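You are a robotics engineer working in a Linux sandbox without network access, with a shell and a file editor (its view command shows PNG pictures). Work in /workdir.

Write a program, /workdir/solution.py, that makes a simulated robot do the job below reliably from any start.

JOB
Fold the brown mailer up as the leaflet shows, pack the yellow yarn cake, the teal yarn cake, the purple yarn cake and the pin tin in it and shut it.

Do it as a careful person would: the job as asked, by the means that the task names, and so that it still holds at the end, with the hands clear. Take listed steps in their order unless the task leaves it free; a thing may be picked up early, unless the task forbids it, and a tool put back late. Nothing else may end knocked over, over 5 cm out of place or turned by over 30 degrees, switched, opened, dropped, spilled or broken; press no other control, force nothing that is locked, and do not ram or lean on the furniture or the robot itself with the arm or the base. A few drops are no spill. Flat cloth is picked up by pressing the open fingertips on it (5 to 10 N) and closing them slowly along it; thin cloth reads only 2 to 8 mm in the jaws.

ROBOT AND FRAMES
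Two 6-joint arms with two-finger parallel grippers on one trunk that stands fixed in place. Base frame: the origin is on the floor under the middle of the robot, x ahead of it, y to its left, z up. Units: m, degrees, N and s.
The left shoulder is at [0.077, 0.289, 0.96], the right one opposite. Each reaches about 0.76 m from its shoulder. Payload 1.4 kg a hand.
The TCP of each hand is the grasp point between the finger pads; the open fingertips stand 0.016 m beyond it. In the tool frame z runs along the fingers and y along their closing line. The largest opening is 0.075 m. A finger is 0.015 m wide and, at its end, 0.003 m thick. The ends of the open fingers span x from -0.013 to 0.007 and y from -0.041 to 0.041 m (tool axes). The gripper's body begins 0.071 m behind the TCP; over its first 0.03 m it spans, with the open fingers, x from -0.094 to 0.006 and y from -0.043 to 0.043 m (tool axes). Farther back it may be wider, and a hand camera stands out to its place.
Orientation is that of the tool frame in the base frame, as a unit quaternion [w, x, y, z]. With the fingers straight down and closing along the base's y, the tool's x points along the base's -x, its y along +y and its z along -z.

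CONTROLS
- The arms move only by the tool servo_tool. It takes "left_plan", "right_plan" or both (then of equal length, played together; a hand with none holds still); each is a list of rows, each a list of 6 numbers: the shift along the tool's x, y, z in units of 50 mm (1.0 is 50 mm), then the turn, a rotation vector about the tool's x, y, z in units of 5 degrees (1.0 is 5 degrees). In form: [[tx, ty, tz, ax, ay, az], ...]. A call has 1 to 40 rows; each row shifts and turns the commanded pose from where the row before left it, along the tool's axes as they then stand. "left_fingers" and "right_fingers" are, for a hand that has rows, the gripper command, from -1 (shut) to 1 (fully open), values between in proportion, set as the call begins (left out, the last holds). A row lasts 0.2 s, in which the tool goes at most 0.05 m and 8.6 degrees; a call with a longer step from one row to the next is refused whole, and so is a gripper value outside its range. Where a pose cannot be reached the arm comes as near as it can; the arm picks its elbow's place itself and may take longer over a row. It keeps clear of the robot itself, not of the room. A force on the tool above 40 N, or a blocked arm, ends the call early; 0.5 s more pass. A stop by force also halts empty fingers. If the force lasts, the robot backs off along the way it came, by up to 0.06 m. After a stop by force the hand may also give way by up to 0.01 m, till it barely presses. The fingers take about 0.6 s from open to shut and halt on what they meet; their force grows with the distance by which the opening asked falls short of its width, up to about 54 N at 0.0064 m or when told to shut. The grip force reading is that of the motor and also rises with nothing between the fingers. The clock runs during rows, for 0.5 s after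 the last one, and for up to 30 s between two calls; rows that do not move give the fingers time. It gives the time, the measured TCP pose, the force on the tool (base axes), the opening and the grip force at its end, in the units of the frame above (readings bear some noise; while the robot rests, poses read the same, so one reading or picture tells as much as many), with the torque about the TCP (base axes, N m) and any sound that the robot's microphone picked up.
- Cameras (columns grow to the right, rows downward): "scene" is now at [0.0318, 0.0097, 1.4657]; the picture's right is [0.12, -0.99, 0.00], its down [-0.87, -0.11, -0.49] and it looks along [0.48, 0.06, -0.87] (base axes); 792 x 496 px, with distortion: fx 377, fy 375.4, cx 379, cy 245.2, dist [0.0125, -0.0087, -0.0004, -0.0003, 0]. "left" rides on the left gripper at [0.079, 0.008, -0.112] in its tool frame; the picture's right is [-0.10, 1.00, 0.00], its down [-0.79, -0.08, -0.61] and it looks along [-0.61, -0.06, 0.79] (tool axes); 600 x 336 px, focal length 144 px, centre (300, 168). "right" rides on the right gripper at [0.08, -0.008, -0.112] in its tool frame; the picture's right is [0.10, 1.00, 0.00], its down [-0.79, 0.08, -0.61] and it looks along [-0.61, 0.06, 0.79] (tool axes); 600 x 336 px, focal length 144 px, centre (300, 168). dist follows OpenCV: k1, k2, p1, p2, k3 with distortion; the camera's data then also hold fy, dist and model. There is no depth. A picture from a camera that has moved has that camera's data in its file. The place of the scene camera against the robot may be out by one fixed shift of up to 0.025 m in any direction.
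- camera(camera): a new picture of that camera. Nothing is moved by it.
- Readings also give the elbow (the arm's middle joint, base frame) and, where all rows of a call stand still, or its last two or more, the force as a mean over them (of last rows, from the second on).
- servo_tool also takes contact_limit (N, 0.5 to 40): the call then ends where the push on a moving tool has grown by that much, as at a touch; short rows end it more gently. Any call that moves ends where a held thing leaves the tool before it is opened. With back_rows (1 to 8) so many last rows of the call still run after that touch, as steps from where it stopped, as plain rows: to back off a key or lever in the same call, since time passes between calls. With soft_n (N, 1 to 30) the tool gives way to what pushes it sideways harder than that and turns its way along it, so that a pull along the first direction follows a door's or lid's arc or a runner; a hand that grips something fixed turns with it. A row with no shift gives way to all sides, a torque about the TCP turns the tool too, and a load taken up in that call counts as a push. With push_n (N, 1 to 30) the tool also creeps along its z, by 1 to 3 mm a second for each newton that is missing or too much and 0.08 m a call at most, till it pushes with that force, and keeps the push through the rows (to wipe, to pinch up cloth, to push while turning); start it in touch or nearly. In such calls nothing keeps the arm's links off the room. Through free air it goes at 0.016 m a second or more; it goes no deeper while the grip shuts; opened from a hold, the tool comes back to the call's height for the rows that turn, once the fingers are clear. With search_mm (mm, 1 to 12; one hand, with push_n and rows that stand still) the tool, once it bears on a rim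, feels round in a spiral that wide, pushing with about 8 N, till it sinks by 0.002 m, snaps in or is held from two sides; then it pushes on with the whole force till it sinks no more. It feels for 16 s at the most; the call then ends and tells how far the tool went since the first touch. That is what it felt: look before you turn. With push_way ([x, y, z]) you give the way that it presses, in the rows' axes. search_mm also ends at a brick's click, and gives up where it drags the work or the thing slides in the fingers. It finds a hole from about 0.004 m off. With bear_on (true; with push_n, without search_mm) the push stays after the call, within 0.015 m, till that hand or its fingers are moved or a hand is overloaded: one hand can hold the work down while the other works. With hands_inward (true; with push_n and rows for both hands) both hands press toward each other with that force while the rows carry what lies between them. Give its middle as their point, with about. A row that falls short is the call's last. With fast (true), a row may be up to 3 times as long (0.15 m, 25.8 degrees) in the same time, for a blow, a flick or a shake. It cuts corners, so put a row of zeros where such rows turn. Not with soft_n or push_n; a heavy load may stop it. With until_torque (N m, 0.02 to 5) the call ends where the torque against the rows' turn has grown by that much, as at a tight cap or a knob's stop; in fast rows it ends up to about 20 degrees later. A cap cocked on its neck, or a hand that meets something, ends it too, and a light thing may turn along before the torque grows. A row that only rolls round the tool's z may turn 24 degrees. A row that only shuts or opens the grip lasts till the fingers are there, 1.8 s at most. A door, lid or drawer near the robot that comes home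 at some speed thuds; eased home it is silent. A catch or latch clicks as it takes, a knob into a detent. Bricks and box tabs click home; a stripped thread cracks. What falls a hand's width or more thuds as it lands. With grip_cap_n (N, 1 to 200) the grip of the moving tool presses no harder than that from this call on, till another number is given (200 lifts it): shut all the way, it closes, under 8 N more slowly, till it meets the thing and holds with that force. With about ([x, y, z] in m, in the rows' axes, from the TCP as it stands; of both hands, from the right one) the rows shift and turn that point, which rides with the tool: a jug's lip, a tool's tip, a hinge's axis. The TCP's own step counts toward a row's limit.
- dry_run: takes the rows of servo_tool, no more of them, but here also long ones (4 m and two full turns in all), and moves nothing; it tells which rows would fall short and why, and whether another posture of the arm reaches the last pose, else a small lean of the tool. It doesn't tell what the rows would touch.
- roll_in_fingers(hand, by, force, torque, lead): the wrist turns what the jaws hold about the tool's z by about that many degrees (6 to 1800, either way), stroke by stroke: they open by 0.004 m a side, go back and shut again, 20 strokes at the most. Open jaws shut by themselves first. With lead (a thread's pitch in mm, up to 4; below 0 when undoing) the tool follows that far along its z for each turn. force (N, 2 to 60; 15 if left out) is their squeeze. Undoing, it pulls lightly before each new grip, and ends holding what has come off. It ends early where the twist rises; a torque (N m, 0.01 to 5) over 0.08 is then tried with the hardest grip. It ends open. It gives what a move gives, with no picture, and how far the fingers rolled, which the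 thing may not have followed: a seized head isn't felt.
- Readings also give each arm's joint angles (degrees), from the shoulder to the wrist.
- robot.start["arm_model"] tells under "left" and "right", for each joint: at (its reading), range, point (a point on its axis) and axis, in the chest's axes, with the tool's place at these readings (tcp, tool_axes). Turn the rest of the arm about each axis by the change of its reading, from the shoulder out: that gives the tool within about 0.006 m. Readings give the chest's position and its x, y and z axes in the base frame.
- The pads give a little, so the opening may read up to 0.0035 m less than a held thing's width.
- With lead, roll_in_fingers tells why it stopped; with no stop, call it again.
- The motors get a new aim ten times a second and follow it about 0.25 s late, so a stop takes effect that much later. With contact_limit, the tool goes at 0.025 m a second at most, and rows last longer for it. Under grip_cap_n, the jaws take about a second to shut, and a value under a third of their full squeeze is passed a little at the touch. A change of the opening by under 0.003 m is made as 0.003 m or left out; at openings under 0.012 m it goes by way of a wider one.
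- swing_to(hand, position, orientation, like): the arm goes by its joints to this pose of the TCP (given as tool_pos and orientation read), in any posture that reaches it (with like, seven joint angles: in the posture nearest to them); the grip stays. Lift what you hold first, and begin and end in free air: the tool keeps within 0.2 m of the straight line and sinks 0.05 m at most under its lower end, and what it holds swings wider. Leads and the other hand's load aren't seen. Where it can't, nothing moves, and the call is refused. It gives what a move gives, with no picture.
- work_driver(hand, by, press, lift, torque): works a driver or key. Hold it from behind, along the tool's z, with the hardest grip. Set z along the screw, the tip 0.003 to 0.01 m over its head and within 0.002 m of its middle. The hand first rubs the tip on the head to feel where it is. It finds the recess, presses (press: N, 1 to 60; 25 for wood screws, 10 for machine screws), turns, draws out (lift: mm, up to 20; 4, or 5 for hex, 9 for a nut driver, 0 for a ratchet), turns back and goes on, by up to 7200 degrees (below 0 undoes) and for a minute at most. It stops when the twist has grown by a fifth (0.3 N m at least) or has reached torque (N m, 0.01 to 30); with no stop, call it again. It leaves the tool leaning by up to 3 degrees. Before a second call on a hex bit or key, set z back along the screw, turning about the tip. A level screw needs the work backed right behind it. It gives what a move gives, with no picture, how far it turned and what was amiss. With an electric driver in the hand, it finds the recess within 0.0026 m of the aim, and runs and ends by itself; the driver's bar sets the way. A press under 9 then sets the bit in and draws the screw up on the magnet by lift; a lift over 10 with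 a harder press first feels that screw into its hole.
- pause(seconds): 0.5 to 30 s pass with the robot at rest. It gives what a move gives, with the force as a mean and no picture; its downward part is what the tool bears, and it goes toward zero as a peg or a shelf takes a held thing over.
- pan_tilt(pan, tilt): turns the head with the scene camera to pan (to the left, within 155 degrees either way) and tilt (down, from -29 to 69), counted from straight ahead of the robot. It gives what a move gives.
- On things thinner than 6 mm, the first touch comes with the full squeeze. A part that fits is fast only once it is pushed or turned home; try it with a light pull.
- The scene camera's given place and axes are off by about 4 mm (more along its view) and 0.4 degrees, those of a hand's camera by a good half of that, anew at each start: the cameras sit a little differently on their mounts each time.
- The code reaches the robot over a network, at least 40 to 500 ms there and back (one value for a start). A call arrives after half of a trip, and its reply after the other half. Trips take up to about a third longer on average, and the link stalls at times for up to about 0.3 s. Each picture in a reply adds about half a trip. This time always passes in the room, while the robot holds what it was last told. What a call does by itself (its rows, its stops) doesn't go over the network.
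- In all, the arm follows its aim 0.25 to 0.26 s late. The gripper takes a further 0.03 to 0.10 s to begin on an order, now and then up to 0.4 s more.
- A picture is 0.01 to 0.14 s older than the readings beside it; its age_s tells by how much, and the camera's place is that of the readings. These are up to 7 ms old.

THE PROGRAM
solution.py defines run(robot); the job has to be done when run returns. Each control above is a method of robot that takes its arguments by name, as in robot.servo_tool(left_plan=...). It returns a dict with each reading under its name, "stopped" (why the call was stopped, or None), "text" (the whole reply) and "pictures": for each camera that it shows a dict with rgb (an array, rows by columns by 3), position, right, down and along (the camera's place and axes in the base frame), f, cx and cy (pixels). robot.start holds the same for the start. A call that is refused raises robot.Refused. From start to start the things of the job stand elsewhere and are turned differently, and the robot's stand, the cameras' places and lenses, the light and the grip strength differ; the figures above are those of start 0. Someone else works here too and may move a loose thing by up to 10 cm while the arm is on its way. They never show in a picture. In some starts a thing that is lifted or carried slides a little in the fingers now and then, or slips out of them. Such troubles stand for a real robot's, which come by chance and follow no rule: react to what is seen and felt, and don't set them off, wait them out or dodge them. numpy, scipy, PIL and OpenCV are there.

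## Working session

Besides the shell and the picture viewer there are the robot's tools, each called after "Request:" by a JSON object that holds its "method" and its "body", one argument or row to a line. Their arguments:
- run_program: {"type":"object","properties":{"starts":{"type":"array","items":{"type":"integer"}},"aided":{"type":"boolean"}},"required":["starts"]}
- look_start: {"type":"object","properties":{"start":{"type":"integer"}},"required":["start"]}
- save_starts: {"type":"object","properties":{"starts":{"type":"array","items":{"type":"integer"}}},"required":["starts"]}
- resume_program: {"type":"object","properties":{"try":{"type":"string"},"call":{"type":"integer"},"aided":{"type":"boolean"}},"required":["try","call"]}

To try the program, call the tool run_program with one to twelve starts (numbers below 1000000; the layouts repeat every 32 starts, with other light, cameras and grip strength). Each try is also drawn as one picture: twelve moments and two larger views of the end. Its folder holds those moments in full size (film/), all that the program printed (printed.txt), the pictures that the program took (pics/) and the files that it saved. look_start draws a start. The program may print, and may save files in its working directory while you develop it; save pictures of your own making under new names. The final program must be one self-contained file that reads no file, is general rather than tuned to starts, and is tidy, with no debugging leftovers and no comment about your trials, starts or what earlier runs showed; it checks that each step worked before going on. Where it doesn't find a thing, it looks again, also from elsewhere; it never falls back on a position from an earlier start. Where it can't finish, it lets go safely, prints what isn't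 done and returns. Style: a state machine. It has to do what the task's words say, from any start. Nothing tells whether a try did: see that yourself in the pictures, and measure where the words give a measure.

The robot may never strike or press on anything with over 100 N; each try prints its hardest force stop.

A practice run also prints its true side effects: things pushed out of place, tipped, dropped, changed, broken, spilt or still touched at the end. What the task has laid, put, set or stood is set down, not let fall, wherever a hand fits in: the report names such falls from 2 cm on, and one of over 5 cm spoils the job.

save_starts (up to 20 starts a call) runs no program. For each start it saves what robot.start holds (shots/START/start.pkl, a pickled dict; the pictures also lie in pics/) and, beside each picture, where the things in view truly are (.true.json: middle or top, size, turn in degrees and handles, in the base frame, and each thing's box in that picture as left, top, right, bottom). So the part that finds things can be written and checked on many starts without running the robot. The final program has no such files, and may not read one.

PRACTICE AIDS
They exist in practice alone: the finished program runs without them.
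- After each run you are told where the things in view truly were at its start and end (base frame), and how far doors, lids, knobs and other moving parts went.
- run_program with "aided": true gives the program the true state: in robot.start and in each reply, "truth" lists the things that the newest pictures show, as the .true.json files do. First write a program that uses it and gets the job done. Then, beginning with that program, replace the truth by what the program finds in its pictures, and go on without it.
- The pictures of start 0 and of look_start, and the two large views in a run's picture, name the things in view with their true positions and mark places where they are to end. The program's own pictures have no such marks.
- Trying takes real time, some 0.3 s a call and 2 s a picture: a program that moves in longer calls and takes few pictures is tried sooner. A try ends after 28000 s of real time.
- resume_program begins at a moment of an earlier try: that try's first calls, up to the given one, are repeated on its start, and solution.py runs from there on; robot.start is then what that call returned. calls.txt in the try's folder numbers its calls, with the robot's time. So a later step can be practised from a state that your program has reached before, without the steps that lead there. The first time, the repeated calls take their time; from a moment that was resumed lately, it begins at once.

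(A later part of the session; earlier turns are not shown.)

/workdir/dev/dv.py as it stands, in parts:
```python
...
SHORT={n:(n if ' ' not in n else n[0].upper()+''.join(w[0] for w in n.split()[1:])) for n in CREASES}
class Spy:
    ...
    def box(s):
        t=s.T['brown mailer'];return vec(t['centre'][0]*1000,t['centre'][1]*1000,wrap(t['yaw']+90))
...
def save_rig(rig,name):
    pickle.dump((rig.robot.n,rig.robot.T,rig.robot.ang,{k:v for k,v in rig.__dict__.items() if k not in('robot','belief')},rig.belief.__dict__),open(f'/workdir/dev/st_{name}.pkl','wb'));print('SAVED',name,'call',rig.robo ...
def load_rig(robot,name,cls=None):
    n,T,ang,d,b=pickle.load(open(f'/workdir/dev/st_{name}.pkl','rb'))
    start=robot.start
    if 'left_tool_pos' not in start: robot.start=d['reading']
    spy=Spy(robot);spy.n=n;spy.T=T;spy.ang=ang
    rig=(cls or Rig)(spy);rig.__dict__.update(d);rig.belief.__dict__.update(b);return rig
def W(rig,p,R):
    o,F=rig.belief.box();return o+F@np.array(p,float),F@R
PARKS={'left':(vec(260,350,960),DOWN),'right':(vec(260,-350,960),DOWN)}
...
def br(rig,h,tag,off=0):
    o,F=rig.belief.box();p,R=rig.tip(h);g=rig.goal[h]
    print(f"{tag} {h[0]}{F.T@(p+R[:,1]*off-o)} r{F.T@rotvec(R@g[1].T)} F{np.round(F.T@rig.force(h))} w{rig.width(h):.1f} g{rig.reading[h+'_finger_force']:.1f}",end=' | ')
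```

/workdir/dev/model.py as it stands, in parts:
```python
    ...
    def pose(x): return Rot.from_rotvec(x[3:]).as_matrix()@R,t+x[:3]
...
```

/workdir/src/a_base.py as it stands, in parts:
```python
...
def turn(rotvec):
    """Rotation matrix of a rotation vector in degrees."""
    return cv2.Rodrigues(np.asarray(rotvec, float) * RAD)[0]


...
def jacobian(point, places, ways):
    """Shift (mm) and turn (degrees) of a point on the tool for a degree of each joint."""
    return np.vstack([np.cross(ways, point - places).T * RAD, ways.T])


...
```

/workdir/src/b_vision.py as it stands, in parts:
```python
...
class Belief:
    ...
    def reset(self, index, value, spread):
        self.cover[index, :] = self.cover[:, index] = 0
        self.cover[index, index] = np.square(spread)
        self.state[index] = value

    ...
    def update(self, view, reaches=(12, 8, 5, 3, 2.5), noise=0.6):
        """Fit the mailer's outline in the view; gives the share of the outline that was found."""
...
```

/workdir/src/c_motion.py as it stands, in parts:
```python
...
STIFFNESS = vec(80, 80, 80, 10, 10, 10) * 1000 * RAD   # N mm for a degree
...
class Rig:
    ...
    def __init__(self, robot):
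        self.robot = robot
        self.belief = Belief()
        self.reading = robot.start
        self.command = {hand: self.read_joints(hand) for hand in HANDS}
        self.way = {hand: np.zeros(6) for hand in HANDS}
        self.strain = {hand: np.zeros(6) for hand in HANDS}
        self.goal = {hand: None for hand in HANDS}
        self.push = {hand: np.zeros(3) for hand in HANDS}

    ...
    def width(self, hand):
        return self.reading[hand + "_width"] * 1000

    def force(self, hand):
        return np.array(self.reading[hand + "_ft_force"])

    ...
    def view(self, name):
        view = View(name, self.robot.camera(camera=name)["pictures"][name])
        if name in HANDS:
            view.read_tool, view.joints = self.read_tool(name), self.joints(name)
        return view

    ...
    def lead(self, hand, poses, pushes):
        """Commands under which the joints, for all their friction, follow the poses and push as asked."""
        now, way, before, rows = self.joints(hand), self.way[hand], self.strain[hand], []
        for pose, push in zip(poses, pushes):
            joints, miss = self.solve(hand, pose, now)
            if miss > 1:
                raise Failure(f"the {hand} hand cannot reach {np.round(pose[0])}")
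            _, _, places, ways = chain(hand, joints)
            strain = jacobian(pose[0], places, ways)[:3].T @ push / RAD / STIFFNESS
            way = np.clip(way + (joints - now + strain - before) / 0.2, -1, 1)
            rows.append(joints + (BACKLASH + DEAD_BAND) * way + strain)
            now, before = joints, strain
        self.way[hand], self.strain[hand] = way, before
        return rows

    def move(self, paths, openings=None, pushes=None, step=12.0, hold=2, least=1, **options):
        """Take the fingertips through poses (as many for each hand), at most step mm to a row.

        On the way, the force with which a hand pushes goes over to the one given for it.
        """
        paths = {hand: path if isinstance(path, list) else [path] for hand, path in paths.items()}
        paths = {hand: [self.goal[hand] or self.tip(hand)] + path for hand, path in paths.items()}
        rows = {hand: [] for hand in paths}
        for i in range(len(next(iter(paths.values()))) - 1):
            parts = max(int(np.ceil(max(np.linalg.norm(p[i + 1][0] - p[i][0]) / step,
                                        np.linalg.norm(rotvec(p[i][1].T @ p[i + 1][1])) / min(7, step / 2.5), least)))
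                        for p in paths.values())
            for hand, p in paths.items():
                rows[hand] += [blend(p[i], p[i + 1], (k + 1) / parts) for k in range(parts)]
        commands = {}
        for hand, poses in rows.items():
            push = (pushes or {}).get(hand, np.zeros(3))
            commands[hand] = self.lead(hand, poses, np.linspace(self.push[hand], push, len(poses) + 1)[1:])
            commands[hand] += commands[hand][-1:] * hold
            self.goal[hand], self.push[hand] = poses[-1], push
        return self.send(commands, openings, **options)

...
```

```bash
cd /workdir; tail -5 runs/017_start12/calls.txt | cut -c1-400; cat > solution.py <<'EOF'
exec(open('/workdir/dev/dv.py').read())
def run(robot):
    t=time.time();rig=load_rig(robot,'cal12')
    L=rx(-35)@rz(-45)@DOWN;R=DOWN
    rig.move({'left':W(rig,(0,60,40),L),'right':W(rig,(0,-220,40),R)},step=30)
    rig.move({'left':W(rig,(0,60,3),L)})
    rig.move({'left':W(rig,(0,60,3),L)},pushes={'left':vec(0,0,-10)})
    F=rig.belief.box()[1];h='right'
    P=lambda y,z:W(rig,vec(0,y,z),R)
    def ang(tag): rig.view('scene');print(tag,[rig.robot.fresh.get('right '+n) for n in('outer','rim','inner')],rig.robot.box(),np.round(rig.force('left')))
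    rig.move({h:P(-217,-1)},step=8)
    rig.move({h:P(-210,-1)},pushes={h:F@vec(0,4.5,0)},step=3)
    rig.move({h:[P(-210,10)]},step=1.5,pushes={h:F@vec(0,4,0)})
    rig.move({h:[P(-218,7)]},step=1.5)
    R=rx(35)@DOWN
    P=lambda y,z:W(rig,vec(0,y,z)+R[:,1]*10,R)
    rig.move({h:[P(-222,10),P(-216,0)]},{h:20},step=10)
    rig.move({h:[P(-196,0)]},step=3);br(rig,h,'under',-10);ang('')
    rig.move({h:[P(-192,15),P(-180,35)]},step=3);br(rig,h,'under',-10);ang('')
    if rig.robot.ang['right outer']<2: return
    save_rig(rig,'under12')
    rig.move({h:[P(-165,50)]},step=6);br(rig,h,'more',-10);ang('')
    rig.move({h:[P(-225,40)]},step=6);ang('released')
    R=rx(50)@DOWN
    P=lambda y,z:W(rig,vec(0,y,z),R)
    rig.move({h:[P(-225,4)]},{h:0},step=10)
    if rig.robot.ang['right outer']<3: return
    def arc(a,r=35): return P(-98.2-r*np.cos(a*RAD)-4*np.sin(a*RAD),1.5+r*np.sin(a*RAD)-4*np.cos(a*RAD))
    rig.move({h:[P(-195,3),P(-170,5),arc(15)]},step=8);br(rig,h,'under');ang('')
    for a in (60,90,110,130,150):
        rig.move({h:[arc(x) for x in np.arange(20,a+1,5)]},step=8);br(rig,h,f'a{a}');ang('')
        rig.move({h:[arc(x) for x in np.arange(a,15,-10)]},step=15);ang('released')
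    rig.robot.pause(seconds=20);ang('20 s')
EOF
```

```text
40 79.2 s servo_tool
41 81.8 s servo_tool
42 82.1 s camera
43 83.3 s servo_tool
44 83.6 s camera
```

Request:
{"method": "resume_program", "body": {
  "try": "runs/008_start12",
  "call": 30,
  "aided": true
}}

```text
start 12: the program ran to its end; ended at 95 s after 17 calls; force stops 0; side effects: yarn box is still touched; yarn cake yellow is still touched; picture: runs/018_start12/film.png
truly, at the start (base frame, m): brown mailer middle [0.384, -0.015, 0.721], turned -78.0 degrees; yellow yarn cake middle [0.503, -0.303, 0.734], turned 29.0 degrees; brown mailer inside top [0.388, -0.015, 0.723], turned -78.0 degrees; teal yarn cake middle [0.309, -0.266, 0.734], turned -35.0 degrees; purple yarn cake middle [0.41, 0.251, 0.734], turned -152.0 degrees; pin tin middle [0.492, 0.182, 0.73], turned 15.0 degrees; brown mailer right front ear middle [0.33, -0.147, 0.721], turned to -0.0 degrees (shut 90.0, open 0.0); brown mailer right wall top middle [0.415, -0.167, 0.721], turned to 0.0 degrees (shut 90.0, open 0.0); brown mailer right inner wall middle [0.421, -0.196, 0.721], turned to 0.0 degrees (shut 90.0, open 0.0); brown mailer right outer wall middle [0.409, -0.138, 0.721], turned to -0.0 degrees (shut 90.0, open 0.0); brown mailer right back ear middle [0.485, -0.116, 0.721], turned to 0.0 degrees (shut 90.0, open 0.0); brown mailer front wall middle [0.305, -0.031, 0.721], turned to 0.0 degrees (shut 90.0, open 0.0); brown mailer back wall middle [0.463, 0.001, 0.721], turned to -0.0 degrees (shut 90.0, open 0.0); brown mailer right lid wing middle [0.562, -0.087, 0.721], turned to 0.0 degrees (shut 90.0, open 0.0); brown mailer lid middle [0.54, 0.016, 0.721], turned to -0.0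 degrees (shut 90.0, open 0.0); brown mailer left front ear middle [0.283, 0.085, 0.721], turned to -0.0 degrees (shut 90.0, open 0.0)
truly, at the end (base frame, m): brown mailer middle [0.385, -0.017, 0.721], turned -78.0 degrees; yellow yarn cake middle [0.503, -0.303, 0.734], turned 29.0 degrees; brown mailer inside top [0.389, -0.016, 0.723], turned -78.0 degrees; teal yarn cake middle [0.309, -0.266, 0.734], turned -35.0 degrees; purple yarn cake middle [0.41, 0.251, 0.734], turned -152.0 degrees; pin tin middle [0.492, 0.182, 0.73], turned 15.0 degrees; brown mailer right inner wall middle [0.422, -0.197, 0.729], turned to 0.4 degrees (shut 90.0, open 0.0); brown mailer left outer wall middle [0.36, 0.105, 0.722], turned to 0.0 degrees (shut 90.0, open 0.0); brown mailer right wall top middle [0.416, -0.169, 0.723], turned to 9.4 degrees (shut 90.0, open 0.0); brown mailer left wall top middle [0.354, 0.135, 0.722], turned to -0.0 degrees (shut 90.0, open 0.0); brown mailer left front ear middle [0.284, 0.083, 0.722], turned to 0.0 degrees (shut 90.0, open 0.0); brown mailer left back ear middle [0.439, 0.115, 0.722], turned to 0.0 degrees (shut 90.0, open 0.0); brown mailer front wall middle [0.306, -0.033, 0.722], turned to 0.0 degrees (shut 90.0, open 0.0); brown mailer right outer wall middle [0.41, -0.139, 0.722], turned to 1.2 degrees (shut 90.0, open 0.0); brown mailer left inner wall middle [0.348, 0.163, 0.722], turned to -0.0 degrees (shut 90.0, open 0.0); brown mailer back wall middle [0.464, -0.001, 0.721], turned to 0.0 degrees (shut 90.0, open 0.0)
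truly, parts that move: brown mailer right front ear turns from 90 (shut) to 0 (open) degrees: -0 at the start, -0 to -0 on the way, -0 at the end; brown mailer right wall top turns from 90 (shut) to 0 (open) degrees: 0 at the start, 0 to 26.4 on the way, 9.4 at the end; brown mailer right inner wall turns from 90 (shut) to 0 (open) degrees: 0 at the start, 0 to 14.1 on the way, 0.4 at the end; brown mailer right outer wall turns from 90 (shut) to 0 (open) degrees: -0 at the start, -0 to 15.2 on the way, 1.2 at the end; brown mailer right back ear turns from 90 (shut) to 0 (open) degrees: 0 at the start, 0 to 0 on the way, 0 at the end; brown mailer front wall turns from 90 (shut) to 0 (open) degrees: 0 at the start, 0 to 0 on the way, 0 at the end; brown mailer back wall turns from 90 (shut) to 0 (open) degrees: -0 at the start, -0 to -0 on the way, 0 at the end; brown mailer right lid wing turns from 90 (shut) to 0 (open) degrees: 0 at the start, 0 to 0 on the way, 0 at the end
under r[   1.  -206.3    1.3] r[-0.7 -0.5 -0.6] F[ 3. -5.  0.] w20.3 g0.7 |  [1.8, 1.2, 1.3] [385. -17.  12.] [-1.  1. 15.]
under r[   1.  -190.8   31.9] r[-1.2 -0.7 -0.5] F[ 5. -5. -2.] w20.3 g1.2 |  [12.7, 11.6, 10.6] [385. -17.  12.] [-1.  0. 16.]
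SAVED under12 call 42
more r[   1.  -176.1   48.3] r[-1.3 -0.4 -0.6] F[ 5. -4. -1.] w20.3 g0.8 |  [15.2, 26.4, 14.1] [385. -17.  12.] [ 0.  1. 15.]
released [1.2, 9.4, 0.4] [385. -17.  12.] [ 0. -0. 15.]
```

```bash
cd /workdir; cat > solution.py <<'EOF'
exec(open('/workdir/dev/dv.py').read())
def run(robot):
    t=time.time();rig=load_rig(robot,'under12')
    F=rig.belief.box()[1];h='right'
    def ang(tag): rig.view('scene');print(tag,[rig.robot.fresh.get('right '+n) for n in('outer','rim','inner')],rig.robot.box())
    R=rx(35)@DOWN
    P=lambda y,z:W(rig,vec(0,y,z)+R[:,1]*10,R)
    rig.move({h:[P(-165,50),P(-155,55)]},step=6);br(rig,h,'more',-10);ang('')
    rig.move({h:[P(-220,40)]},step=6);ang('released')
    P=lambda y,z:W(rig,vec(0,y,z),R)
    rig.move({h:[P(-218,4)]},{h:0},step=10)
    def arc(a,r=35): return P(-98.2-r*np.cos(a*RAD)-4*np.sin(a*RAD),1.5+r*np.sin(a*RAD)-4*np.cos(a*RAD))
    rig.move({h:[P(-195,4),P(-170,5),arc(15)]},step=8);br(rig,h,'under');ang('')
    for a in (60,90,110,130,150):
        rig.move({h:[arc(x) for x in np.arange(20,a+1,5)]},step=8);br(rig,h,f'a{a}');ang('')
        rig.move({h:[arc(x) for x in np.arange(a,15,-10)]},step=15);ang('released')
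    rig.robot.pause(seconds=20);ang('20 s')
EOF
```

```text
(no output)
```

Request:
{"method": "resume_program", "body": {
  "try": "runs/018_start12",
  "call": 42,
  "aided": true
}}

```text
start 12: the program ran to its end; ended at 166 s after 29 calls; force stops 0; side effects: yarn box is still touched; picture: runs/019_start12/film.png
truly, at the start (base frame, m): brown mailer middle [0.384, -0.015, 0.721], turned -78.0 degrees; yellow yarn cake middle [0.503, -0.303, 0.734], turned 29.0 degrees; brown mailer inside top [0.388, -0.015, 0.723], turned -78.0 degrees; teal yarn cake middle [0.309, -0.266, 0.734], turned -35.0 degrees; purple yarn cake middle [0.41, 0.251, 0.734], turned -152.0 degrees; pin tin middle [0.492, 0.182, 0.73], turned 15.0 degrees; brown mailer right front ear middle [0.33, -0.147, 0.721], turned to -0.0 degrees (shut 90.0, open 0.0); brown mailer right wall top middle [0.415, -0.167, 0.721], turned to 0.0 degrees (shut 90.0, open 0.0); brown mailer right inner wall middle [0.421, -0.196, 0.721], turned to 0.0 degrees (shut 90.0, open 0.0); brown mailer right outer wall middle [0.409, -0.138, 0.721], turned to -0.0 degrees (shut 90.0, open 0.0); brown mailer right back ear middle [0.485, -0.116, 0.721], turned to 0.0 degrees (shut 90.0, open 0.0); brown mailer front wall middle [0.305, -0.031, 0.721], turned to 0.0 degrees (shut 90.0, open 0.0); brown mailer back wall middle [0.463, 0.001, 0.721], turned to -0.0 degrees (shut 90.0, open 0.0); brown mailer right lid wing middle [0.562, -0.087, 0.721], turned to 0.0 degrees (shut 90.0, open 0.0); brown mailer lid middle [0.54, 0.016, 0.721], turned to -0.0 degrees (shut 90.0, open 0.0); brown mailer left front ear middle [0.283, 0.085, 0.721], turned to -0.0 degrees (shut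 90.0, open 0.0)
truly, at the end (base frame, m): brown mailer middle [0.385, -0.017, 0.721], turned -78.0 degrees; yellow yarn cake middle [0.503, -0.303, 0.734], turned 29.0 degrees; brown mailer inside top [0.389, -0.016, 0.723], turned -78.0 degrees; teal yarn cake middle [0.309, -0.266, 0.734], turned -35.0 degrees; purple yarn cake middle [0.41, 0.251, 0.734], turned -152.0 degrees; pin tin middle [0.492, 0.182, 0.73], turned 15.0 degrees; brown mailer right outer wall middle [0.406, -0.12, 0.747], turned to 74.3 degrees (shut 90.0, open 0.0); brown mailer right wall top middle [0.408, -0.127, 0.776], turned to 11.1 degrees (shut 90.0, open 0.0); brown mailer left outer wall middle [0.36, 0.106, 0.722], turned to 0.0 degrees (shut 90.0, open 0.0); brown mailer right inner wall middle [0.408, -0.129, 0.805], turned to 1.4 degrees (shut 90.0, open 0.0); brown mailer left wall top middle [0.354, 0.135, 0.722], turned to -0.0 degrees (shut 90.0, open 0.0); brown mailer right back ear middle [0.487, -0.117, 0.722], turned to 0.0 degrees (shut 90.0, open 0.0); brown mailer right front ear middle [0.331, -0.149, 0.722], turned to 0.0 degrees (shut 90.0, open 0.0); brown mailer left front ear middle [0.283, 0.083, 0.722], turned to -0.0 degrees (shut 90.0, open 0.0); brown mailer left back ear middle [0.439, 0.115, 0.722], turned to 0.0 degrees (shut 90.0, open 0.0); brown mailer front wall middle [0.306, -0.033, 0.722], turned to 0.0 degrees (shut 90.0, open 0.0)
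truly, parts that move: brown mailer right front ear turns from 90 (shut) to 0 (open) degrees: -0 at the start, -0 to -0 on the way, 0 at the end; brown mailer right wall top turns from 90 (shut) to 0 (open) degrees: 0 at the start, 0 to 26.6 on the way, 11.1 at the end; brown mailer right inner wall turns from 90 (shut) to 0 (open) degrees: 0 at the start, 0 to 12.4 on the way, 1.4 at the end; brown mailer right outer wall turns from 90 (shut) to 0 (open) degrees: -0 at the start, -0 to 138.3 on the way, 74.3 at the end; brown mailer right back ear turns from 90 (shut) to 0 (open) degrees: 0 at the start, 0 to 0 on the way, 0 at the end; brown mailer front wall turns from 90 (shut) to 0 (open) degrees: 0 at the start, 0 to 0 on the way, 0 at the end; brown mailer back wall turns from 90 (shut) to 0 (open) degrees: -0 at the start, -0 to -0 on the way, 0 at the end; brown mailer right lid wing turns from 90 (shut) to 0 (open) degrees: 0 at the start, 0 to 0 on the way, 0 at the end
more r[   0.5 -163.7   51.5] r[-1.4 -0.1 -0.1] F[ 4. -4. -2.] w19.9 g1.0 |  [28.9, 20.3, 8.1] [385. -17.  12.]
released [11.0, 8.9, 1.1] [385. -17.  12.]
under r[  -2.5 -141.8    5.8] r[-0.9  0.3 -0.2] F[ 4. -6.  0.] w0.0 g45.0 |  [33.6, 26.6, 12.4] [385. -17.  12.]
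a60 r[  -3.3 -124.4   23. ] r[-0.8  0.6 -0. ] F[ 4. -2. -3.] w0.0 g44.9 |  [54.0, 17.8, 5.8] [385. -17.  12.]
released [41.8, 20.0, 7.4] [385. -17.  12.]
a90 r[  -1.8 -110.3   31.4] r[-0.5  0.7 -0.1] F[ 4. -4. -2.] w0.0 g45.1 |  [74.0, 11.1, 1.5] [385. -17.  12.]
released [43.4, 17.3, 5.6] [385. -17.  12.]
a110 r[ -2.7 -97.   33.1] r[-0.5  0.7 -0.2] F[ 4. -3. -2.] w0.0 g45.3 |  [97.7, 11.1, 1.4] [385. -17.  12.]
released [49.7, 11.3, 1.4] [385. -17.  12.]
a130 r[ -0.6 -84.   30.6] r[-0.   0.3 -0.4] F[-1. -3.  3.] w0.0 g45.1 |  [119.2, 11.1, 1.4] [385. -17.  12.]
released [62.1, 11.1, 1.4] [385. -17.  12.]
a150 r[ -3.1 -76.3  22.2] r[-0.   0.8 -0.3] F[-1. -4.  4.] w0.0 g45.2 |  [138.3, 11.1, 1.4] [385. -17.  12.]
released [74.3, 11.1, 1.4] [385. -17.  12.]
20 s [74.3, 11.1, 1.4] [385. -17.  12.]
```

```bash
cd /workdir; cat > solution.py <<'EOF'
exec(open('/workdir/dev/dv.py').read())
def run(robot):
    t=time.time();rig=load_rig(robot,'under12')
    F=rig.belief.box()[1];h='right'
    def ang(tag): rig.view('scene');print(tag,[rig.robot.fresh.get('right '+n) for n in('outer','rim','inner')],rig.robot.box())
    R=rx(35)@DOWN
    P=lambda y,z:W(rig,vec(0,y,z)+R[:,1]*10,R)
    rig.move({h:[P(-165,50),P(-155,55),P(-220,40)]},step=8)
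    P=lambda y,z:W(rig,vec(0,y,z),R)
    rig.move({h:[P(-218,4)]},{h:0},step=10)
    def arc(a,r=38): return P(-98.2-r*np.cos(a*RAD)-4*np.sin(a*RAD),1.5+r*np.sin(a*RAD)-4*np.cos(a*RAD))
    rig.move({h:[P(-195,4),P(-170,5),arc(15)]},step=10)
    rig.move({h:[arc(x) for x in np.arange(20,121,10)]},step=8);br(rig,h,'a120');ang('')
    rig.robot.pause(seconds=25);ang('25 s')
    rig.move({h:[arc(x) for x in np.arange(120,25,-10)]},step=15);ang('released')
    rig.move({h:[arc(x) for x in np.arange(30,151,10)]},step=8)
    R=rx(15)@DOWN
    rig.move({h:[arc(x) for x in np.arange(150,181,10)]},step=8,pushes={h:vec(0,0,-8)});br(rig,h,'a180');ang('')
    rig.move({h:[arc(x) for x in np.arange(170,140,-10)]},step=15)
    R=rx(35)@DOWN
    rig.move({h:[arc(x) for x in np.arange(140,55,-10)]},step=15);ang('released')
    save_rig(rig,'up12')
EOF
```

```text
(no output)
```

Request:
{"method": "resume_program", "body": {
  "try": "runs/018_start12",
  "call": 42,
  "aided": true
}}

```text
start 12: the program ran to its end; ended at 143 s after 15 calls; force stops 0; side effects: yarn box is still touched; picture: runs/020_start12/film.png
truly, at the start (base frame, m): brown mailer middle [0.384, -0.015, 0.721], turned -78.0 degrees; yellow yarn cake middle [0.503, -0.303, 0.734], turned 29.0 degrees; brown mailer inside top [0.388, -0.015, 0.723], turned -78.0 degrees; teal yarn cake middle [0.309, -0.266, 0.734], turned -35.0 degrees; purple yarn cake middle [0.41, 0.251, 0.734], turned -152.0 degrees; pin tin middle [0.492, 0.182, 0.73], turned 15.0 degrees; brown mailer right front ear middle [0.33, -0.147, 0.721], turned to -0.0 degrees (shut 90.0, open 0.0); brown mailer right wall top middle [0.415, -0.167, 0.721], turned to 0.0 degrees (shut 90.0, open 0.0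); brown mailer right inner wall middle [0.421, -0.196, 0.721], turned to 0.0 degrees (shut 90.0, open 0.0); brown mailer right outer wall middle [0.409, -0.138, 0.721], turned to -0.0 degrees (shut 90.0, open 0.0); brown mailer right back ear middle [0.485, -0.116, 0.721], turned to 0.0 degrees (shut 90.0, open 0.0); brown mailer front wall middle [0.305, -0.031, 0.721], turned to 0.0 degrees (shut 90.0, open 0.0); brown mailer back wall middle [0.463, 0.001, 0.721], turned to -0.0 degrees (shut 90.0, open 0.0); brown mailer right lid wing middle [0.562, -0.087, 0.721], turned to 0.0 degrees (shut 90.0, open 0.0); brown mailer lid middle [0.54, 0.016, 0.721], turned to -0.0 degrees (shut 90.0, open 0.0); brown mailer left front ear middle [0.283, 0.085, 0.721], turned to -0.0 degrees (shut 90.0, open 0.0)
truly, at the end (base frame, m): brown mailer middle [0.386, -0.007, 0.721], turned -76.0 degrees; yellow yarn cake middle [0.503, -0.303, 0.734], turned 29.0 degrees; brown mailer inside top [0.39, -0.006, 0.723], turned -76.0 degrees; teal yarn cake middle [0.309, -0.266, 0.734], turned -35.0 degrees; purple yarn cake middle [0.41, 0.251, 0.734], turned -152.0 degrees; pin tin middle [0.492, 0.182, 0.73], turned 15.0 degrees; brown mailer right wall top middle [0.413, -0.112, 0.777], turned to 12.0 degrees (shut 90.0, open 0.0); brown mailer right outer wall middle [0.411, -0.107, 0.748], turned to 79.1 degrees (shut 90.0, open 0.0); brown mailer right inner wall middle [0.412, -0.111, 0.806], turned to 2.0 degrees (shut 90.0, open 0.0); brown mailer left outer wall middle [0.356, 0.114, 0.722], turned to 0.0 degrees (shut 90.0, open 0.0); brown mailer right front ear middle [0.338, -0.141, 0.722], turned to 0.0 degrees (shut 90.0, open 0.0); brown mailer left wall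 top middle [0.349, 0.143, 0.722], turned to -0.0 degrees (shut 90.0, open 0.0); brown mailer left front ear middle [0.281, 0.089, 0.722], turned to 0.0 degrees (shut 90.0, open 0.0); brown mailer left back ear middle [0.435, 0.127, 0.722], turned to 0.0 degrees (shut 90.0, open 0.0); brown mailer right back ear middle [0.492, -0.103, 0.722], turned to 0.0 degrees (shut 90.0, open 0.0); brown mailer front wall middle [0.309, -0.027, 0.721], turned to 0.0 degrees (shut 90.0, open 0.0)
truly, parts that move: brown mailer right front ear turns from 90 (shut) to 0 (open) degrees: -0 at the start, -0 to -0 on the way, 0 at the end; brown mailer right wall top turns from 90 (shut) to 0 (open) degrees: 0 at the start, 0 to 28.9 on the way, 12 at the end; brown mailer right inner wall turns from 90 (shut) to 0 (open) degrees: 0 at the start, 0 to 13.4 on the way, 2 at the end; brown mailer right outer wall turns from 90 (shut) to 0 (open) degrees: -0 at the start, -0 to 140.9 on the way, 79.1 at the end; brown mailer right back ear turns from 90 (shut) to 0 (open) degrees: 0 at the start, 0 to 0 on the way, 0 at the end; brown mailer front wall turns from 90 (shut) to 0 (open) degrees: 0 at the start, 0 to 0 on the way, 0 at the end; brown mailer back wall turns from 90 (shut) to 0 (open) degrees: -0 at the start, -0 to -0 on the way, 0 at the end; brown mailer right lid wing turns from 90 (shut) to 0 (open) degrees: 0 at the start, 0 to 0 on the way, 0 at the end
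a120 r[ -0.7 -89.   35.5] r[-0.7 -0.2 -0.1] F[ 1. -3.  1.] w0.0 g45.2 |  [96.0, 12.0, 2.1] [386.  -7.  14.]
25 s [99.8, 12.0, 2.0] [386.  -7.  14.]
released [57.2, 12.0, 2.0] [386.  -7.  14.]
a180 r[ -3.3 -70.7  15.4] r[-1.1  1.1 -0.5] F[-3. -4. 17.] w0.0 g45.3 |  [140.9, 12.0, 2.0] [386.  -7.  14.]
released [79.1, 12.0, 2.0] [386.  -7.  14.]
SAVED up12 call 57
```

```bash
cd /workdir; cat > solution.py <<'EOF'
exec(open('/workdir/dev/dv.py').read())
def run(robot):
    t=time.time();rig=load_rig(robot,'up12')
    rig.belief.reset(WHERE['box'],rig.robot.box(),[1,1,.3])
    F=rig.belief.box()[1];h='right'
    def ang(tag): rig.view('scene');print(tag,[rig.robot.fresh.get('right '+n) for n in('outer','rim','inner')],rig.robot.box(),round(time.time()-t))
    R=rx(30)@DOWN
    P=lambda y,z:W(rig,vec(0,y,z),R)
    def arc(a,r=38): return P(-98.2-r*np.cos(a*RAD)-4*np.sin(a*RAD),1.5+r*np.sin(a*RAD)-4*np.cos(a*RAD))
    for hold in (10,20,30,60):
        rig.move({h:[arc(x) for x in np.arange(70,151,10)]},step=10)
        rig.move({h:arc(150)},pushes={h:F@vec(0,3,-4)},least=2)
        for k in range(0,hold,30): rig.reading=rig.robot.pause(seconds=min(30,hold))
        ang(f'hold {hold}')
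        rig.move({h:[arc(x) for x in np.arange(140,55,-10)]},step=15);ang('released')
    rig.robot.pause(seconds=30);ang('30 s later')
    save_rig(rig,'up12b')
EOF
```

```text
(no output)
```

Request:
{"method": "resume_program", "body": {
  "try": "runs/020_start12",
  "call": 57,
  "aided": true
}}

```text
start 12: the program ran to its end; ended at 332 s after 27 calls; force stops 0; side effects: yarn box is still touched; picture: runs/021_start12/film.png
truly, at the start (base frame, m): brown mailer middle [0.384, -0.015, 0.721], turned -78.0 degrees; yellow yarn cake middle [0.503, -0.303, 0.734], turned 29.0 degrees; brown mailer inside top [0.388, -0.015, 0.723], turned -78.0 degrees; teal yarn cake middle [0.309, -0.266, 0.734], turned -35.0 degrees; purple yarn cake middle [0.41, 0.251, 0.734], turned -152.0 degrees; pin tin middle [0.492, 0.182, 0.73], turned 15.0 degrees; brown mailer right front ear middle [0.33, -0.147, 0.721], turned to -0.0 degrees (shut 90.0, open 0.0); brown mailer right wall top middle [0.415, -0.167, 0.721], turned to 0.0 degrees (shut 90.0, open 0.0); brown mailer right inner wall middle [0.421, -0.196, 0.721], turned to 0.0 degrees (shut 90.0, open 0.0); brown mailer right outer wall middle [0.409, -0.138, 0.721], turned to -0.0 degrees (shut 90.0, open 0.0); brown mailer right back ear middle [0.485, -0.116, 0.721], turned to 0.0 degrees (shut 90.0, open 0.0); brown mailer front wall middle [0.305, -0.031, 0.721], turned to 0.0 degrees (shut 90.0, open 0.0); brown mailer back wall middle [0.463, 0.001, 0.721], turned to -0.0 degrees (shut 90.0, open 0.0); brown mailer right lid wing middle [0.562, -0.087, 0.721], turned to 0.0 degrees (shut 90.0, open 0.0); brown mailer lid middle [0.54, 0.016, 0.721], turned to -0.0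 degrees (shut 90.0, open 0.0); brown mailer left front ear middle [0.283, 0.085, 0.721], turned to -0.0 degrees (shut 90.0, open 0.0)
truly, at the end (base frame, m): brown mailer middle [0.386, -0.007, 0.721], turned -76.0 degrees; yellow yarn cake middle [0.503, -0.303, 0.734], turned 29.0 degrees; brown mailer inside top [0.39, -0.006, 0.723], turned -76.0 degrees; teal yarn cake middle [0.309, -0.266, 0.734], turned -35.0 degrees; purple yarn cake middle [0.41, 0.251, 0.734], turned -152.0 degrees; pin tin middle [0.492, 0.182, 0.73], turned 15.0 degrees; brown mailer right wall top middle [0.411, -0.108, 0.778], turned to 11.9 degrees (shut 90.0, open 0.0); brown mailer right outer wall middle [0.411, -0.105, 0.748], turned to 83.8 degrees (shut 90.0, open 0.0); brown mailer right inner wall middle [0.41, -0.104, 0.807], turned to 2.0 degrees (shut 90.0, open 0.0); brown mailer left outer wall middle [0.356, 0.114, 0.722], turned to 0.0 degrees (shut 90.0, open 0.0); brown mailer left wall top middle [0.349, 0.143, 0.722], turned to -0.0 degrees (shut 90.0, open 0.0); brown mailer right front ear middle [0.338, -0.141, 0.722], turned to 0.0 degrees (shut 90.0, open 0.0); brown mailer left front ear middle [0.281, 0.089, 0.722], turned to 0.0 degrees (shut 90.0, open 0.0); brown mailer right back ear middle [0.492, -0.103, 0.722], turned to 0.0 degrees (shut 90.0, open 0.0); brown mailer left back ear middle [0.434, 0.127, 0.722], turned to 0.0 degrees (shut 90.0, open 0.0); brown mailer front wall middle [0.308, -0.027, 0.721], turned to 0.0 degrees (shut 90.0, open 0.0)
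truly, parts that move: brown mailer right front ear turns from 90 (shut) to 0 (open) degrees: -0 at the start, -0 to -0 on the way, 0 at the end; brown mailer right wall top turns from 90 (shut) to 0 (open) degrees: 0 at the start, 0 to 28.9 on the way, 11.9 at the end; brown mailer right inner wall turns from 90 (shut) to 0 (open) degrees: 0 at the start, 0 to 13.4 on the way, 2 at the end; brown mailer right outer wall turns from 90 (shut) to 0 (open) degrees: -0 at the start, -0 to 140.9 on the way, 83.8 at the end; brown mailer right back ear turns from 90 (shut) to 0 (open) degrees: 0 at the start, 0 to 0 on the way, 0 at the end; brown mailer front wall turns from 90 (shut) to 0 (open) degrees: 0 at the start, 0 to 0 on the way, 0 at the end; brown mailer back wall turns from 90 (shut) to 0 (open) degrees: -0 at the start, -0 to -0 on the way, 0 at the end; brown mailer right lid wing turns from 90 (shut) to 0 (open) degrees: 0 at the start, 0 to 0 on the way, 0 at the end
hold 10 [140.6, 12.0, 2.0] [386.  -7.  14.] 18
released [83.5, 12.0, 2.0] [386.  -7.  14.] 22
hold 20 [140.8, 12.0, 2.0] [386.  -7.  14.] 50
released [83.8, 12.0, 2.0] [386.  -7.  14.] 55
hold 30 [140.7, 12.0, 2.0] [386.  -7.  14.] 94
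released [83.8, 11.9, 2.0] [386.  -7.  14.] 98
hold 60 [140.7, 11.9, 2.0] [386.  -7.  14.] 173
released [83.8, 11.9, 2.0] [386.  -7.  14.] 178
30 s later [83.8, 11.9, 2.0] [386.  -7.  14.] 207
SAVED up12b call 84
```

```bash
cd /workdir; python - <<'EOF'
s=open('src/c_motion.py').read()
s=s.replace("self.push = {hand: np.zeros(3) for hand in HANDS}","self.push = {hand: np.zeros(6) for hand in HANDS}")
s=s.replace("strain = jacobian(pose[0], places, ways)[:3].T @ push / RAD / STIFFNESS","strain = jacobian(pose[0], places, ways).T @ (push / vec(RAD, RAD, RAD, 1, 1, 1)) / STIFFNESS")
s=s.replace("push = (pushes or {}).get(hand, np.zeros(3))","push = np.r_[(pushes or {}).get(hand, ()), np.zeros(6)][:6]")
open('src/c_motion.py','w').write(s)
s=open('dev/dv.py').read()
s=s.replace("rig.__dict__.update(d);","d['push']={h:np.r_[d.get('push',{}).get(h,()),np.zeros(6)][:6] for h in HANDS};rig.__dict__.update(d);")
s+='''
def ang(rig,tag,*names):
    rig.view('scene');print(f'[{rig.robot.n}]',tag,{SHORT[n]:rig.robot.fresh.get(n) for n in names},rig.robot.box())
'''
open('dev/dv.py','w').write(s)
EOF
cat > solution.py <<'EOF'
exec(open('/workdir/dev/dv.py').read())
def run(robot):
    t=time.time();rig=load_rig(robot,'cal12');h='right'
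    F=rig.belief.box()[1]
    def P(xb,z,a,w):
        R=ry(a)@rz(90)@DOWN
        return W(rig,vec(xb,-45,z)+R[:,1]*w/2,R)
    def press(n,w): return np.r_[0,0,-n,np.cross(F@vec(w/2,0,0),vec(0,0,-n))]
    rig.move({h:P(-42,30,-2.4,72)},{h:72},step=30)
    rig.move({h:P(-42,8,-2.4,72)},step=8);br(rig,h,'above',-36)
    rig.move({h:P(-42,3,-2.4,72)},step=3,pushes={h:vec(0,0,-4)});br(rig,h,'on',-36)
    rig.move({h:P(-48.5,3,-3,58)},{h:58},pushes={h:vec(0,0,-4)},least=3);br(rig,h,'close',-29);ang(rig,'','front')
    rig.move({h:P(-48.5,3,-3,58)},pushes={h:press(15,30)},least=3);br(rig,h,'press',-29)
    rig.move({h:P(-48.5,3,-3,58)},{h:0},pushes={h:press(15,30)},least=3,grip_cap_n=6);br(rig,h,'cap',-29);ang(rig,'','front')
    for a in (5,15,25,35):
        rig.move({h:P(-48.5,3+3*np.sin(a*RAD),a,58)},pushes={h:press(15,58)},step=6);br(rig,h,f'tilt{a}',-rig.width(h)/2);ang(rig,'','front')
    p,R=rig.goal[h]
    rig.move({h:(p,R)},{h:75},least=3,grip_cap_n=200)
    rig.move({h:(p+vec(0,0,60),R)});ang(rig,'away','front')
EOF
```

```text
(no output)
```

Request:
{"method": "resume_program", "body": {
  "try": "runs/008_start12",
  "call": 30,
  "aided": true
}}

```text
start 12: the program ran to its end; ended at 87 s after 19 calls; force stops 0; side effects: none; picture: runs/022_start12/film.png
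truly, at the start (base frame, m): brown mailer middle [0.384, -0.015, 0.721], turned -78.0 degrees; yellow yarn cake middle [0.503, -0.303, 0.734], turned 29.0 degrees; brown mailer inside top [0.388, -0.015, 0.723], turned -78.0 degrees; teal yarn cake middle [0.309, -0.266, 0.734], turned -35.0 degrees; purple yarn cake middle [0.41, 0.251, 0.734], turned -152.0 degrees; pin tin middle [0.492, 0.182, 0.73], turned 15.0 degrees; brown mailer right front ear middle [0.33, -0.147, 0.721], turned to -0.0 degrees (shut 90.0, open 0.0); brown mailer right wall top middle [0.415, -0.167, 0.721], turned to 0.0 degrees (shut 90.0, open 0.0); brown mailer right inner wall middle [0.421, -0.196, 0.721], turned to 0.0 degrees (shut 90.0, open 0.0); brown mailer right outer wall middle [0.409, -0.138, 0.721], turned to -0.0 degrees (shut 90.0, open 0.0); brown mailer right back ear middle [0.485, -0.116, 0.721], turned to 0.0 degrees (shut 90.0, open 0.0); brown mailer front wall middle [0.305, -0.031, 0.721], turned to 0.0 degrees (shut 90.0, open 0.0); brown mailer back wall middle [0.463, 0.001, 0.721], turned to -0.0 degrees (shut 90.0, open 0.0); brown mailer right lid wing middle [0.562, -0.087, 0.721], turned to 0.0 degrees (shut 90.0, open 0.0); brown mailer lid middle [0.54, 0.016, 0.721], turned to -0.0 degrees (shut 90.0, open 0.0); brown mailer left front ear middle [0.283, 0.085, 0.721], turned to -0.0 degrees (shut 90.0, open 0.0)
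truly, at the end (base frame, m): brown mailer middle [0.381, -0.016, 0.722], turned -79.0 degrees; yellow yarn cake middle [0.503, -0.303, 0.734], turned 29.0 degrees; brown mailer inside top [0.384, -0.015, 0.723], turned -79.0 degrees; teal yarn cake middle [0.309, -0.266, 0.734], turned -35.0 degrees; purple yarn cake middle [0.41, 0.251, 0.734], turned -152.0 degrees; pin tin middle [0.492, 0.182, 0.73], turned 15.0 degrees; brown mailer front wall middle [0.302, -0.032, 0.722], turned to 0.1 degrees (shut 90.0, open 0.0); brown mailer right front ear middle [0.326, -0.148, 0.722], turned to 0.0 degrees (shut 90.0, open 0.0); brown mailer right outer wall middle [0.405, -0.138, 0.722], turned to 0.0 degrees (shut 90.0, open 0.0); brown mailer right wall top middle [0.411, -0.168, 0.722], turned to -0.0 degrees (shut 90.0, open 0.0); brown mailer back wall middle [0.46, 0.0, 0.722], turned to -0.0 degrees (shut 90.0, open 0.0); brown mailer right inner wall middle [0.417, -0.196, 0.722], turned to -0.0 degrees (shut 90.0, open 0.0); brown mailer right back ear middle [0.482, -0.116, 0.722], turned to 0.0 degrees (shut 90.0, open 0.0); brown mailer left front ear middle [0.28, 0.085, 0.722], turned to 0.0 degrees (shut 90.0, open 0.0); brown mailer left outer wall middle [0.356, 0.107, 0.722], turned to 0.0 degrees (shut 90.0, open 0.0); brown mailer left wall top middle [0.35, 0.136, 0.722], turned to -0.0 degrees (shut 90.0, open 0.0)
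truly, parts that move: brown mailer right front ear turns from 90 (shut) to 0 (open) degrees: -0 at the start, -0 to -0 on the way, 0 at the end; brown mailer right wall top turns from 90 (shut) to 0 (open) degrees: 0 at the start, 0 to 0 on the way, -0 at the end; brown mailer right inner wall turns from 90 (shut) to 0 (open) degrees: 0 at the start, 0 to 0 on the way, -0 at the end; brown mailer right outer wall turns from 90 (shut) to 0 (open) degrees: -0 at the start, -0 to -0 on the way, 0 at the end; brown mailer right back ear turns from 90 (shut) to 0 (open) degrees: 0 at the start, 0 to 0 on the way, 0 at the end; brown mailer front wall turns from 90 (shut) to 0 (open) degrees: 0 at the start, 0 to 8.3 on the way, 0.1 at the end; brown mailer back wall turns from 90 (shut) to 0 (open) degrees: -0 at the start, -0 to -0 on the way, -0 at the end; brown mailer right lid wing turns from 90 (shut) to 0 (open) degrees: 0 at the start, 0 to 0 on the way, 0 at the end
above r[-45.  -46.4   5.1] r[-0.2  0.5  0.3] F[-0. -0.  2.] w72.4 g0.0 | on r[-47.7 -47.1   0.3] r[-0.2  1.2  0. ] F[-1. -1.  7.] w72.4 g0.0 | close r[-51.1 -46.3   1.4] r[ 0.   0.5 -0. ] F[3. 2. 1.] w58.4 g1.3 | [35]  {'front': 0.0} [382. -15.  11.]
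press r[-53.7 -45.3  -1.4] r[0.2 0.9 0.1] F[ 1. -1. 18.] w58.8 g1.8 | cap r[-54.6 -45.7  -0.9] r[ 0.1  1.2 -0.2] F[-3. -2.  8.] w55.6 g5.6 | [38]  {'front': 0.4} [382. -15.  11.]
tilt5 r[-55.1 -45.8  -1. ] r[-0.3  0.8 -0.1] F[-4. -1. 16.] w55.3 g3.5 | [40]  {'front': 8.3} [382. -15.  11.]
tilt15 r[-57.4 -44.4  -0.3] r[ 0.3 -0.4  0.2] F[-1.  0. 13.] w35.0 g0.1 | [42]  {'front': 0.0} [380. -15.  11.]
tilt25 r[-64.5 -42.7   0.3] r[ 1.2 -2.3  0.7] F[-1. -2. 12.] w0.0 g25.1 | [44]  {'front': 0.0} [375. -16.  11.]
tilt35 r[-63.1 -42.4   0.7] r[ 1.5 -2.3  0.7] F[-4. -2. 10.] w0.0 g26.1 | [46]  {'front': 0.0} [375. -16.  11.]
[49] away {'front': 0.1} [381. -16.  11.]
```

```bash
cd /workdir; cat > solution.py <<'EOF'
exec(open('/workdir/dev/dv.py').read())
def run(robot):
    t=time.time();rig=load_rig(robot,'cal12');h='right'
    for mode in ('creep','fast','fast2'):
        rig.belief.reset(WHERE['box'],rig.robot.box(),[1,1,.3])
        F=rig.belief.box()[1]
        def P(xb,z,a,w):
            R=ry(a)@rz(90)@DOWN
            return W(rig,vec(xb,-45,z)+R[:,1]*w/2,R)
        def press(n,w): return np.r_[0,0,-n,np.cross(F@vec(w/2,0,0),vec(0,0,-n))]
        rig.move({h:P(-41,30,-2.4,72)},{h:72},step=30)
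        rig.move({h:P(-41,8,-2.4,72)},step=8)
        rig.move({h:P(-41,3,-2.4,72)},step=3,pushes={h:vec(0,0,-4)})
        rig.move({h:P(-47,3,-3,58)},{h:60},pushes={h:vec(0,0,-6)},least=3)
        rig.move({h:P(-47,3,-3,58)},pushes={h:press(16,10)},least=3)
        rig.move({h:P(-47,3,-3,58)},{h:0},pushes={h:press(16,10)},least=3,grip_cap_n=10 if mode=='fast2' else 6);br(rig,h,'cap',-29);ang(rig,'','front')
        if mode=='creep':
            rig.move({h:P(-47,3,4,58)},pushes={h:press(16,58)},step=15,hold=1)
            for i in range(5): ang(rig,f"t{rig.reading['time']:.1f} w{rig.width(h):.1f}",'front');rig.reading=rig.robot.pause(seconds=1)
        else:
            rig.move({h:P(-47,4.5,28,58)},pushes={h:press(16,58)},step=20,hold=1);br(rig,h,'tilt',-rig.width(h)/2);ang(rig,'','front')
        p,R=rig.goal[h]
        rig.move({h:(p,R)},{h:75},least=3,grip_cap_n=200)
        rig.move({h:(p+vec(0,0,40),R)});ang(rig,'away','front')
        if rig.robot.ang['front']>3: break
EOF
```

```text
(no output)
```

Request:
{"method": "resume_program", "body": {
  "try": "runs/008_start12",
  "call": 30,
  "aided": true
}}

```text
start 12: the program ran to its end; ended at 125 s after 45 calls; force stops 0; side effects: none; picture: runs/023_start12/film.png
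truly, at the start (base frame, m): brown mailer middle [0.384, -0.015, 0.721], turned -78.0 degrees; yellow yarn cake middle [0.503, -0.303, 0.734], turned 29.0 degrees; brown mailer inside top [0.388, -0.015, 0.723], turned -78.0 degrees; teal yarn cake middle [0.309, -0.266, 0.734], turned -35.0 degrees; purple yarn cake middle [0.41, 0.251, 0.734], turned -152.0 degrees; pin tin middle [0.492, 0.182, 0.73], turned 15.0 degrees; brown mailer right front ear middle [0.33, -0.147, 0.721], turned to -0.0 degrees (shut 90.0, open 0.0); brown mailer right wall top middle [0.415, -0.167, 0.721], turned to 0.0 degrees (shut 90.0, open 0.0); brown mailer right inner wall middle [0.421, -0.196, 0.721], turned to 0.0 degrees (shut 90.0, open 0.0); brown mailer right outer wall middle [0.409, -0.138, 0.721], turned to -0.0 degrees (shut 90.0, open 0.0); brown mailer right back ear middle [0.485, -0.116, 0.721], turned to 0.0 degrees (shut 90.0, open 0.0); brown mailer front wall middle [0.305, -0.031, 0.721], turned to 0.0 degrees (shut 90.0, open 0.0); brown mailer back wall middle [0.463, 0.001, 0.721], turned to -0.0 degrees (shut 90.0, open 0.0); brown mailer right lid wing middle [0.562, -0.087, 0.721], turned to 0.0 degrees (shut 90.0, open 0.0); brown mailer lid middle [0.54, 0.016, 0.721], turned to -0.0 degrees (shut 90.0, open 0.0); brown mailer left front ear middle [0.283, 0.085, 0.721], turned to -0.0 degrees (shut 90.0, open 0.0)
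truly, at the end (base frame, m): brown mailer middle [0.395, -0.016, 0.722], turned -77.0 degrees; yellow yarn cake middle [0.503, -0.303, 0.734], turned 29.0 degrees; brown mailer inside top [0.399, -0.015, 0.723], turned -77.0 degrees; teal yarn cake middle [0.309, -0.266, 0.734], turned -35.0 degrees; purple yarn cake middle [0.41, 0.251, 0.734], turned -152.0 degrees; pin tin middle [0.492, 0.182, 0.73], turned 15.0 degrees; brown mailer front wall middle [0.317, -0.033, 0.725], turned to 7.6 degrees (shut 90.0, open 0.0); brown mailer right front ear middle [0.343, -0.149, 0.725], turned to 0.0 degrees (shut 90.0, open 0.0); brown mailer right outer wall middle [0.422, -0.138, 0.722], turned to 0.1 degrees (shut 90.0, open 0.0); brown mailer right wall top middle [0.428, -0.167, 0.722], turned to -0.0 degrees (shut 90.0, open 0.0); brown mailer left front ear middle [0.292, 0.082, 0.725], turned to 0.0 degrees (shut 90.0, open 0.0); brown mailer right inner wall middle [0.435, -0.196, 0.722], turned to -0.0 degrees (shut 90.0, open 0.0); brown mailer back wall middle [0.473, 0.002, 0.722], turned to -0.0 degrees (shut 90.0, open 0.0); brown mailer right back ear middle [0.498, -0.114, 0.722], turned to 0.0 degrees (shut 90.0, open 0.0); brown mailer left outer wall middle [0.367, 0.106, 0.722], turned to 0.1 degrees (shut 90.0, open 0.0); brown mailer left wall top middle [0.361, 0.135, 0.722], turned to -0.0 degrees (shut 90.0, open 0.0)
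truly, parts that move: brown mailer right front ear turns from 90 (shut) to 0 (open) degrees: -0 at the start, -0 to -0 on the way, 0 at the end; brown mailer right wall top turns from 90 (shut) to 0 (open) degrees: 0 at the start, 0 to 0 on the way, -0 at the end; brown mailer right inner wall turns from 90 (shut) to 0 (open) degrees: 0 at the start, 0 to 0 on the way, -0 at the end; brown mailer right outer wall turns from 90 (shut) to 0 (open) degrees: -0 at the start, -0 to 0.1 on the way, 0.1 at the end; brown mailer right back ear turns from 90 (shut) to 0 (open) degrees: 0 at the start, 0 to 0 on the way, 0 at the end; brown mailer front wall turns from 90 (shut) to 0 (open) degrees: 0 at the start, 0 to 8.1 on the way, 7.6 at the end; brown mailer back wall turns from 90 (shut) to 0 (open) degrees: -0 at the start, -0 to -0 on the way, -0 at the end; brown mailer right lid wing turns from 90 (shut) to 0 (open) degrees: 0 at the start, 0 to 0 on the way, 0 at the end
cap r[-53.1 -45.6  -1.1] r[ 0.   0.9 -0.2] F[ 1.  3. 12.] w56.3 g9.0 | [37]  {'front': 0.3} [383. -15.  11.]
[39] t72.9 w56.0 {'front': 7.8} [383. -15.  11.]
[41] t75.2 w56.0 {'front': 7.9} [383. -15.  11.]
[43] t77.6 w56.0 {'front': 8.0} [383. -15.  11.]
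[45] t79.9 w56.0 {'front': 8.0} [383. -15.  11.]
[47] t82.2 w56.0 {'front': 8.0} [383. -15.  11.]
[51] away {'front': 0.0} [384. -15.  11.]
cap r[-51.4 -47.6  -0.9] r[-0.3  0.9 -0.2] F[-2.  0. 10.] w58.8 g10.8 | [58]  {'front': 0.0} [382. -15.  11.]
tilt r[-51.1 -45.3  -0.5] r[ 0.2 -0.7 -0. ] F[-2. -2. 14.] w42.3 g0.1 | [60]  {'front': 0.1} [381. -15.  11.]
[63] away {'front': 0.1} [383. -16.  11.]
cap r[-51.9 -44.5  -0.6] r[ 0.3  1.2 -0.1] F[ 0.  2. 10.] w57.4 g10.5 | [70]  {'front': 0.1} [382. -15.  11.]
tilt r[-54.7 -43.8  -0.6] r[0.5 0.4 0.2] F[-4. -1. 14.] w46.5 g0.0 | [72]  {'front': 7.6} [383. -15.  11.]
[75] away {'front': 7.6} [395. -16.  13.]
```

```bash
cd /workdir; cat > solution.py <<'EOF'
exec(open('/workdir/dev/dv.py').read())
def pry(rig,h,name,c,n,r,tilt,cap,N,lean=0,flip=1,step=10):
    rig.belief.reset(WHERE['box'],rig.robot.box(),[1,1,.3])
    F=rig.belief.box()[1];c=vec(*c,3);n=vec(*n,0);ax=np.cross(n,(0,0,1))
    y=n*flip;R0=np.array([np.cross(y,(0,0,-1)),y,(0,0,-1)]).T
    def P(d,z,a,w):
        R=turn(ax*a)@turn(n*lean)@R0
        return W(rig,c-n*d+vec(0,0,z)+R[:,1]*flip*w/2,R)
    def press(f,w): return np.r_[0,0,-f,np.cross(F@(-n*w/2),vec(0,0,-f))]
    w=r+7;d0=(72-r)/2+3;a0=-3/w/RAD
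    rig.move({h:P(d0,40,-2.4,72)},{h:72},step=30)
    rig.move({h:P(d0,5,-2.4,72)},step=8)
    rig.move({h:P(d0,0,-2.4,72)},step=3,pushes={h:vec(0,0,-4)})
    rig.move({h:P(7,0,a0,w)},{h:w},pushes={h:vec(0,0,-5)},least=3)
    rig.move({h:P(7,0,a0,w)},pushes={h:press(N,w*.4)},least=3,hold=0)
    rig.move({h:P(7,0,a0,w)},{h:0},pushes={h:press(N,w*.4)},least=3,grip_cap_n=cap);w0=rig.width(h);g0=rig.reading[h+'_finger_force']
    rig.move({h:[P(7,0,3,w),P(7,3*np.sin(tilt*RAD),tilt,w)]},pushes={h:press(N,w)},step=step,hold=2)
    ang(rig,f"w{w0:.1f}->{rig.width(h):.1f} g{g0}->{rig.reading[h+'_finger_force']}",name)
    rig.move({h:P(7,30,tilt,w)},{h:rig.width(h)+4},step=10,grip_cap_n=200);ang(rig,'away',name)
def run(robot):
    rig=load_rig(robot,'cal12')
    pry(rig,'right','front',(-54,-45),(-1,0),52.5,28,12,20,flip=1)
    pry(rig,'right','right inner',(0,-158.1),(0,-1),50.4,35,12,20,flip=-1)
    pry(rig,'right','right back ear',(75,-95),(0,-1),49,25,10,18,flip=-1)
    rig.move({'right':PARKS['right']},step=30)
    pry(rig,'left','left inner',(0,158.1),(0,1),50.4,35,9,16,flip=1)
    pry(rig,'left','left back ear',(75,95),(0,1),49,25,8,16,flip=1)
EOF
```

```text
(no output)
```

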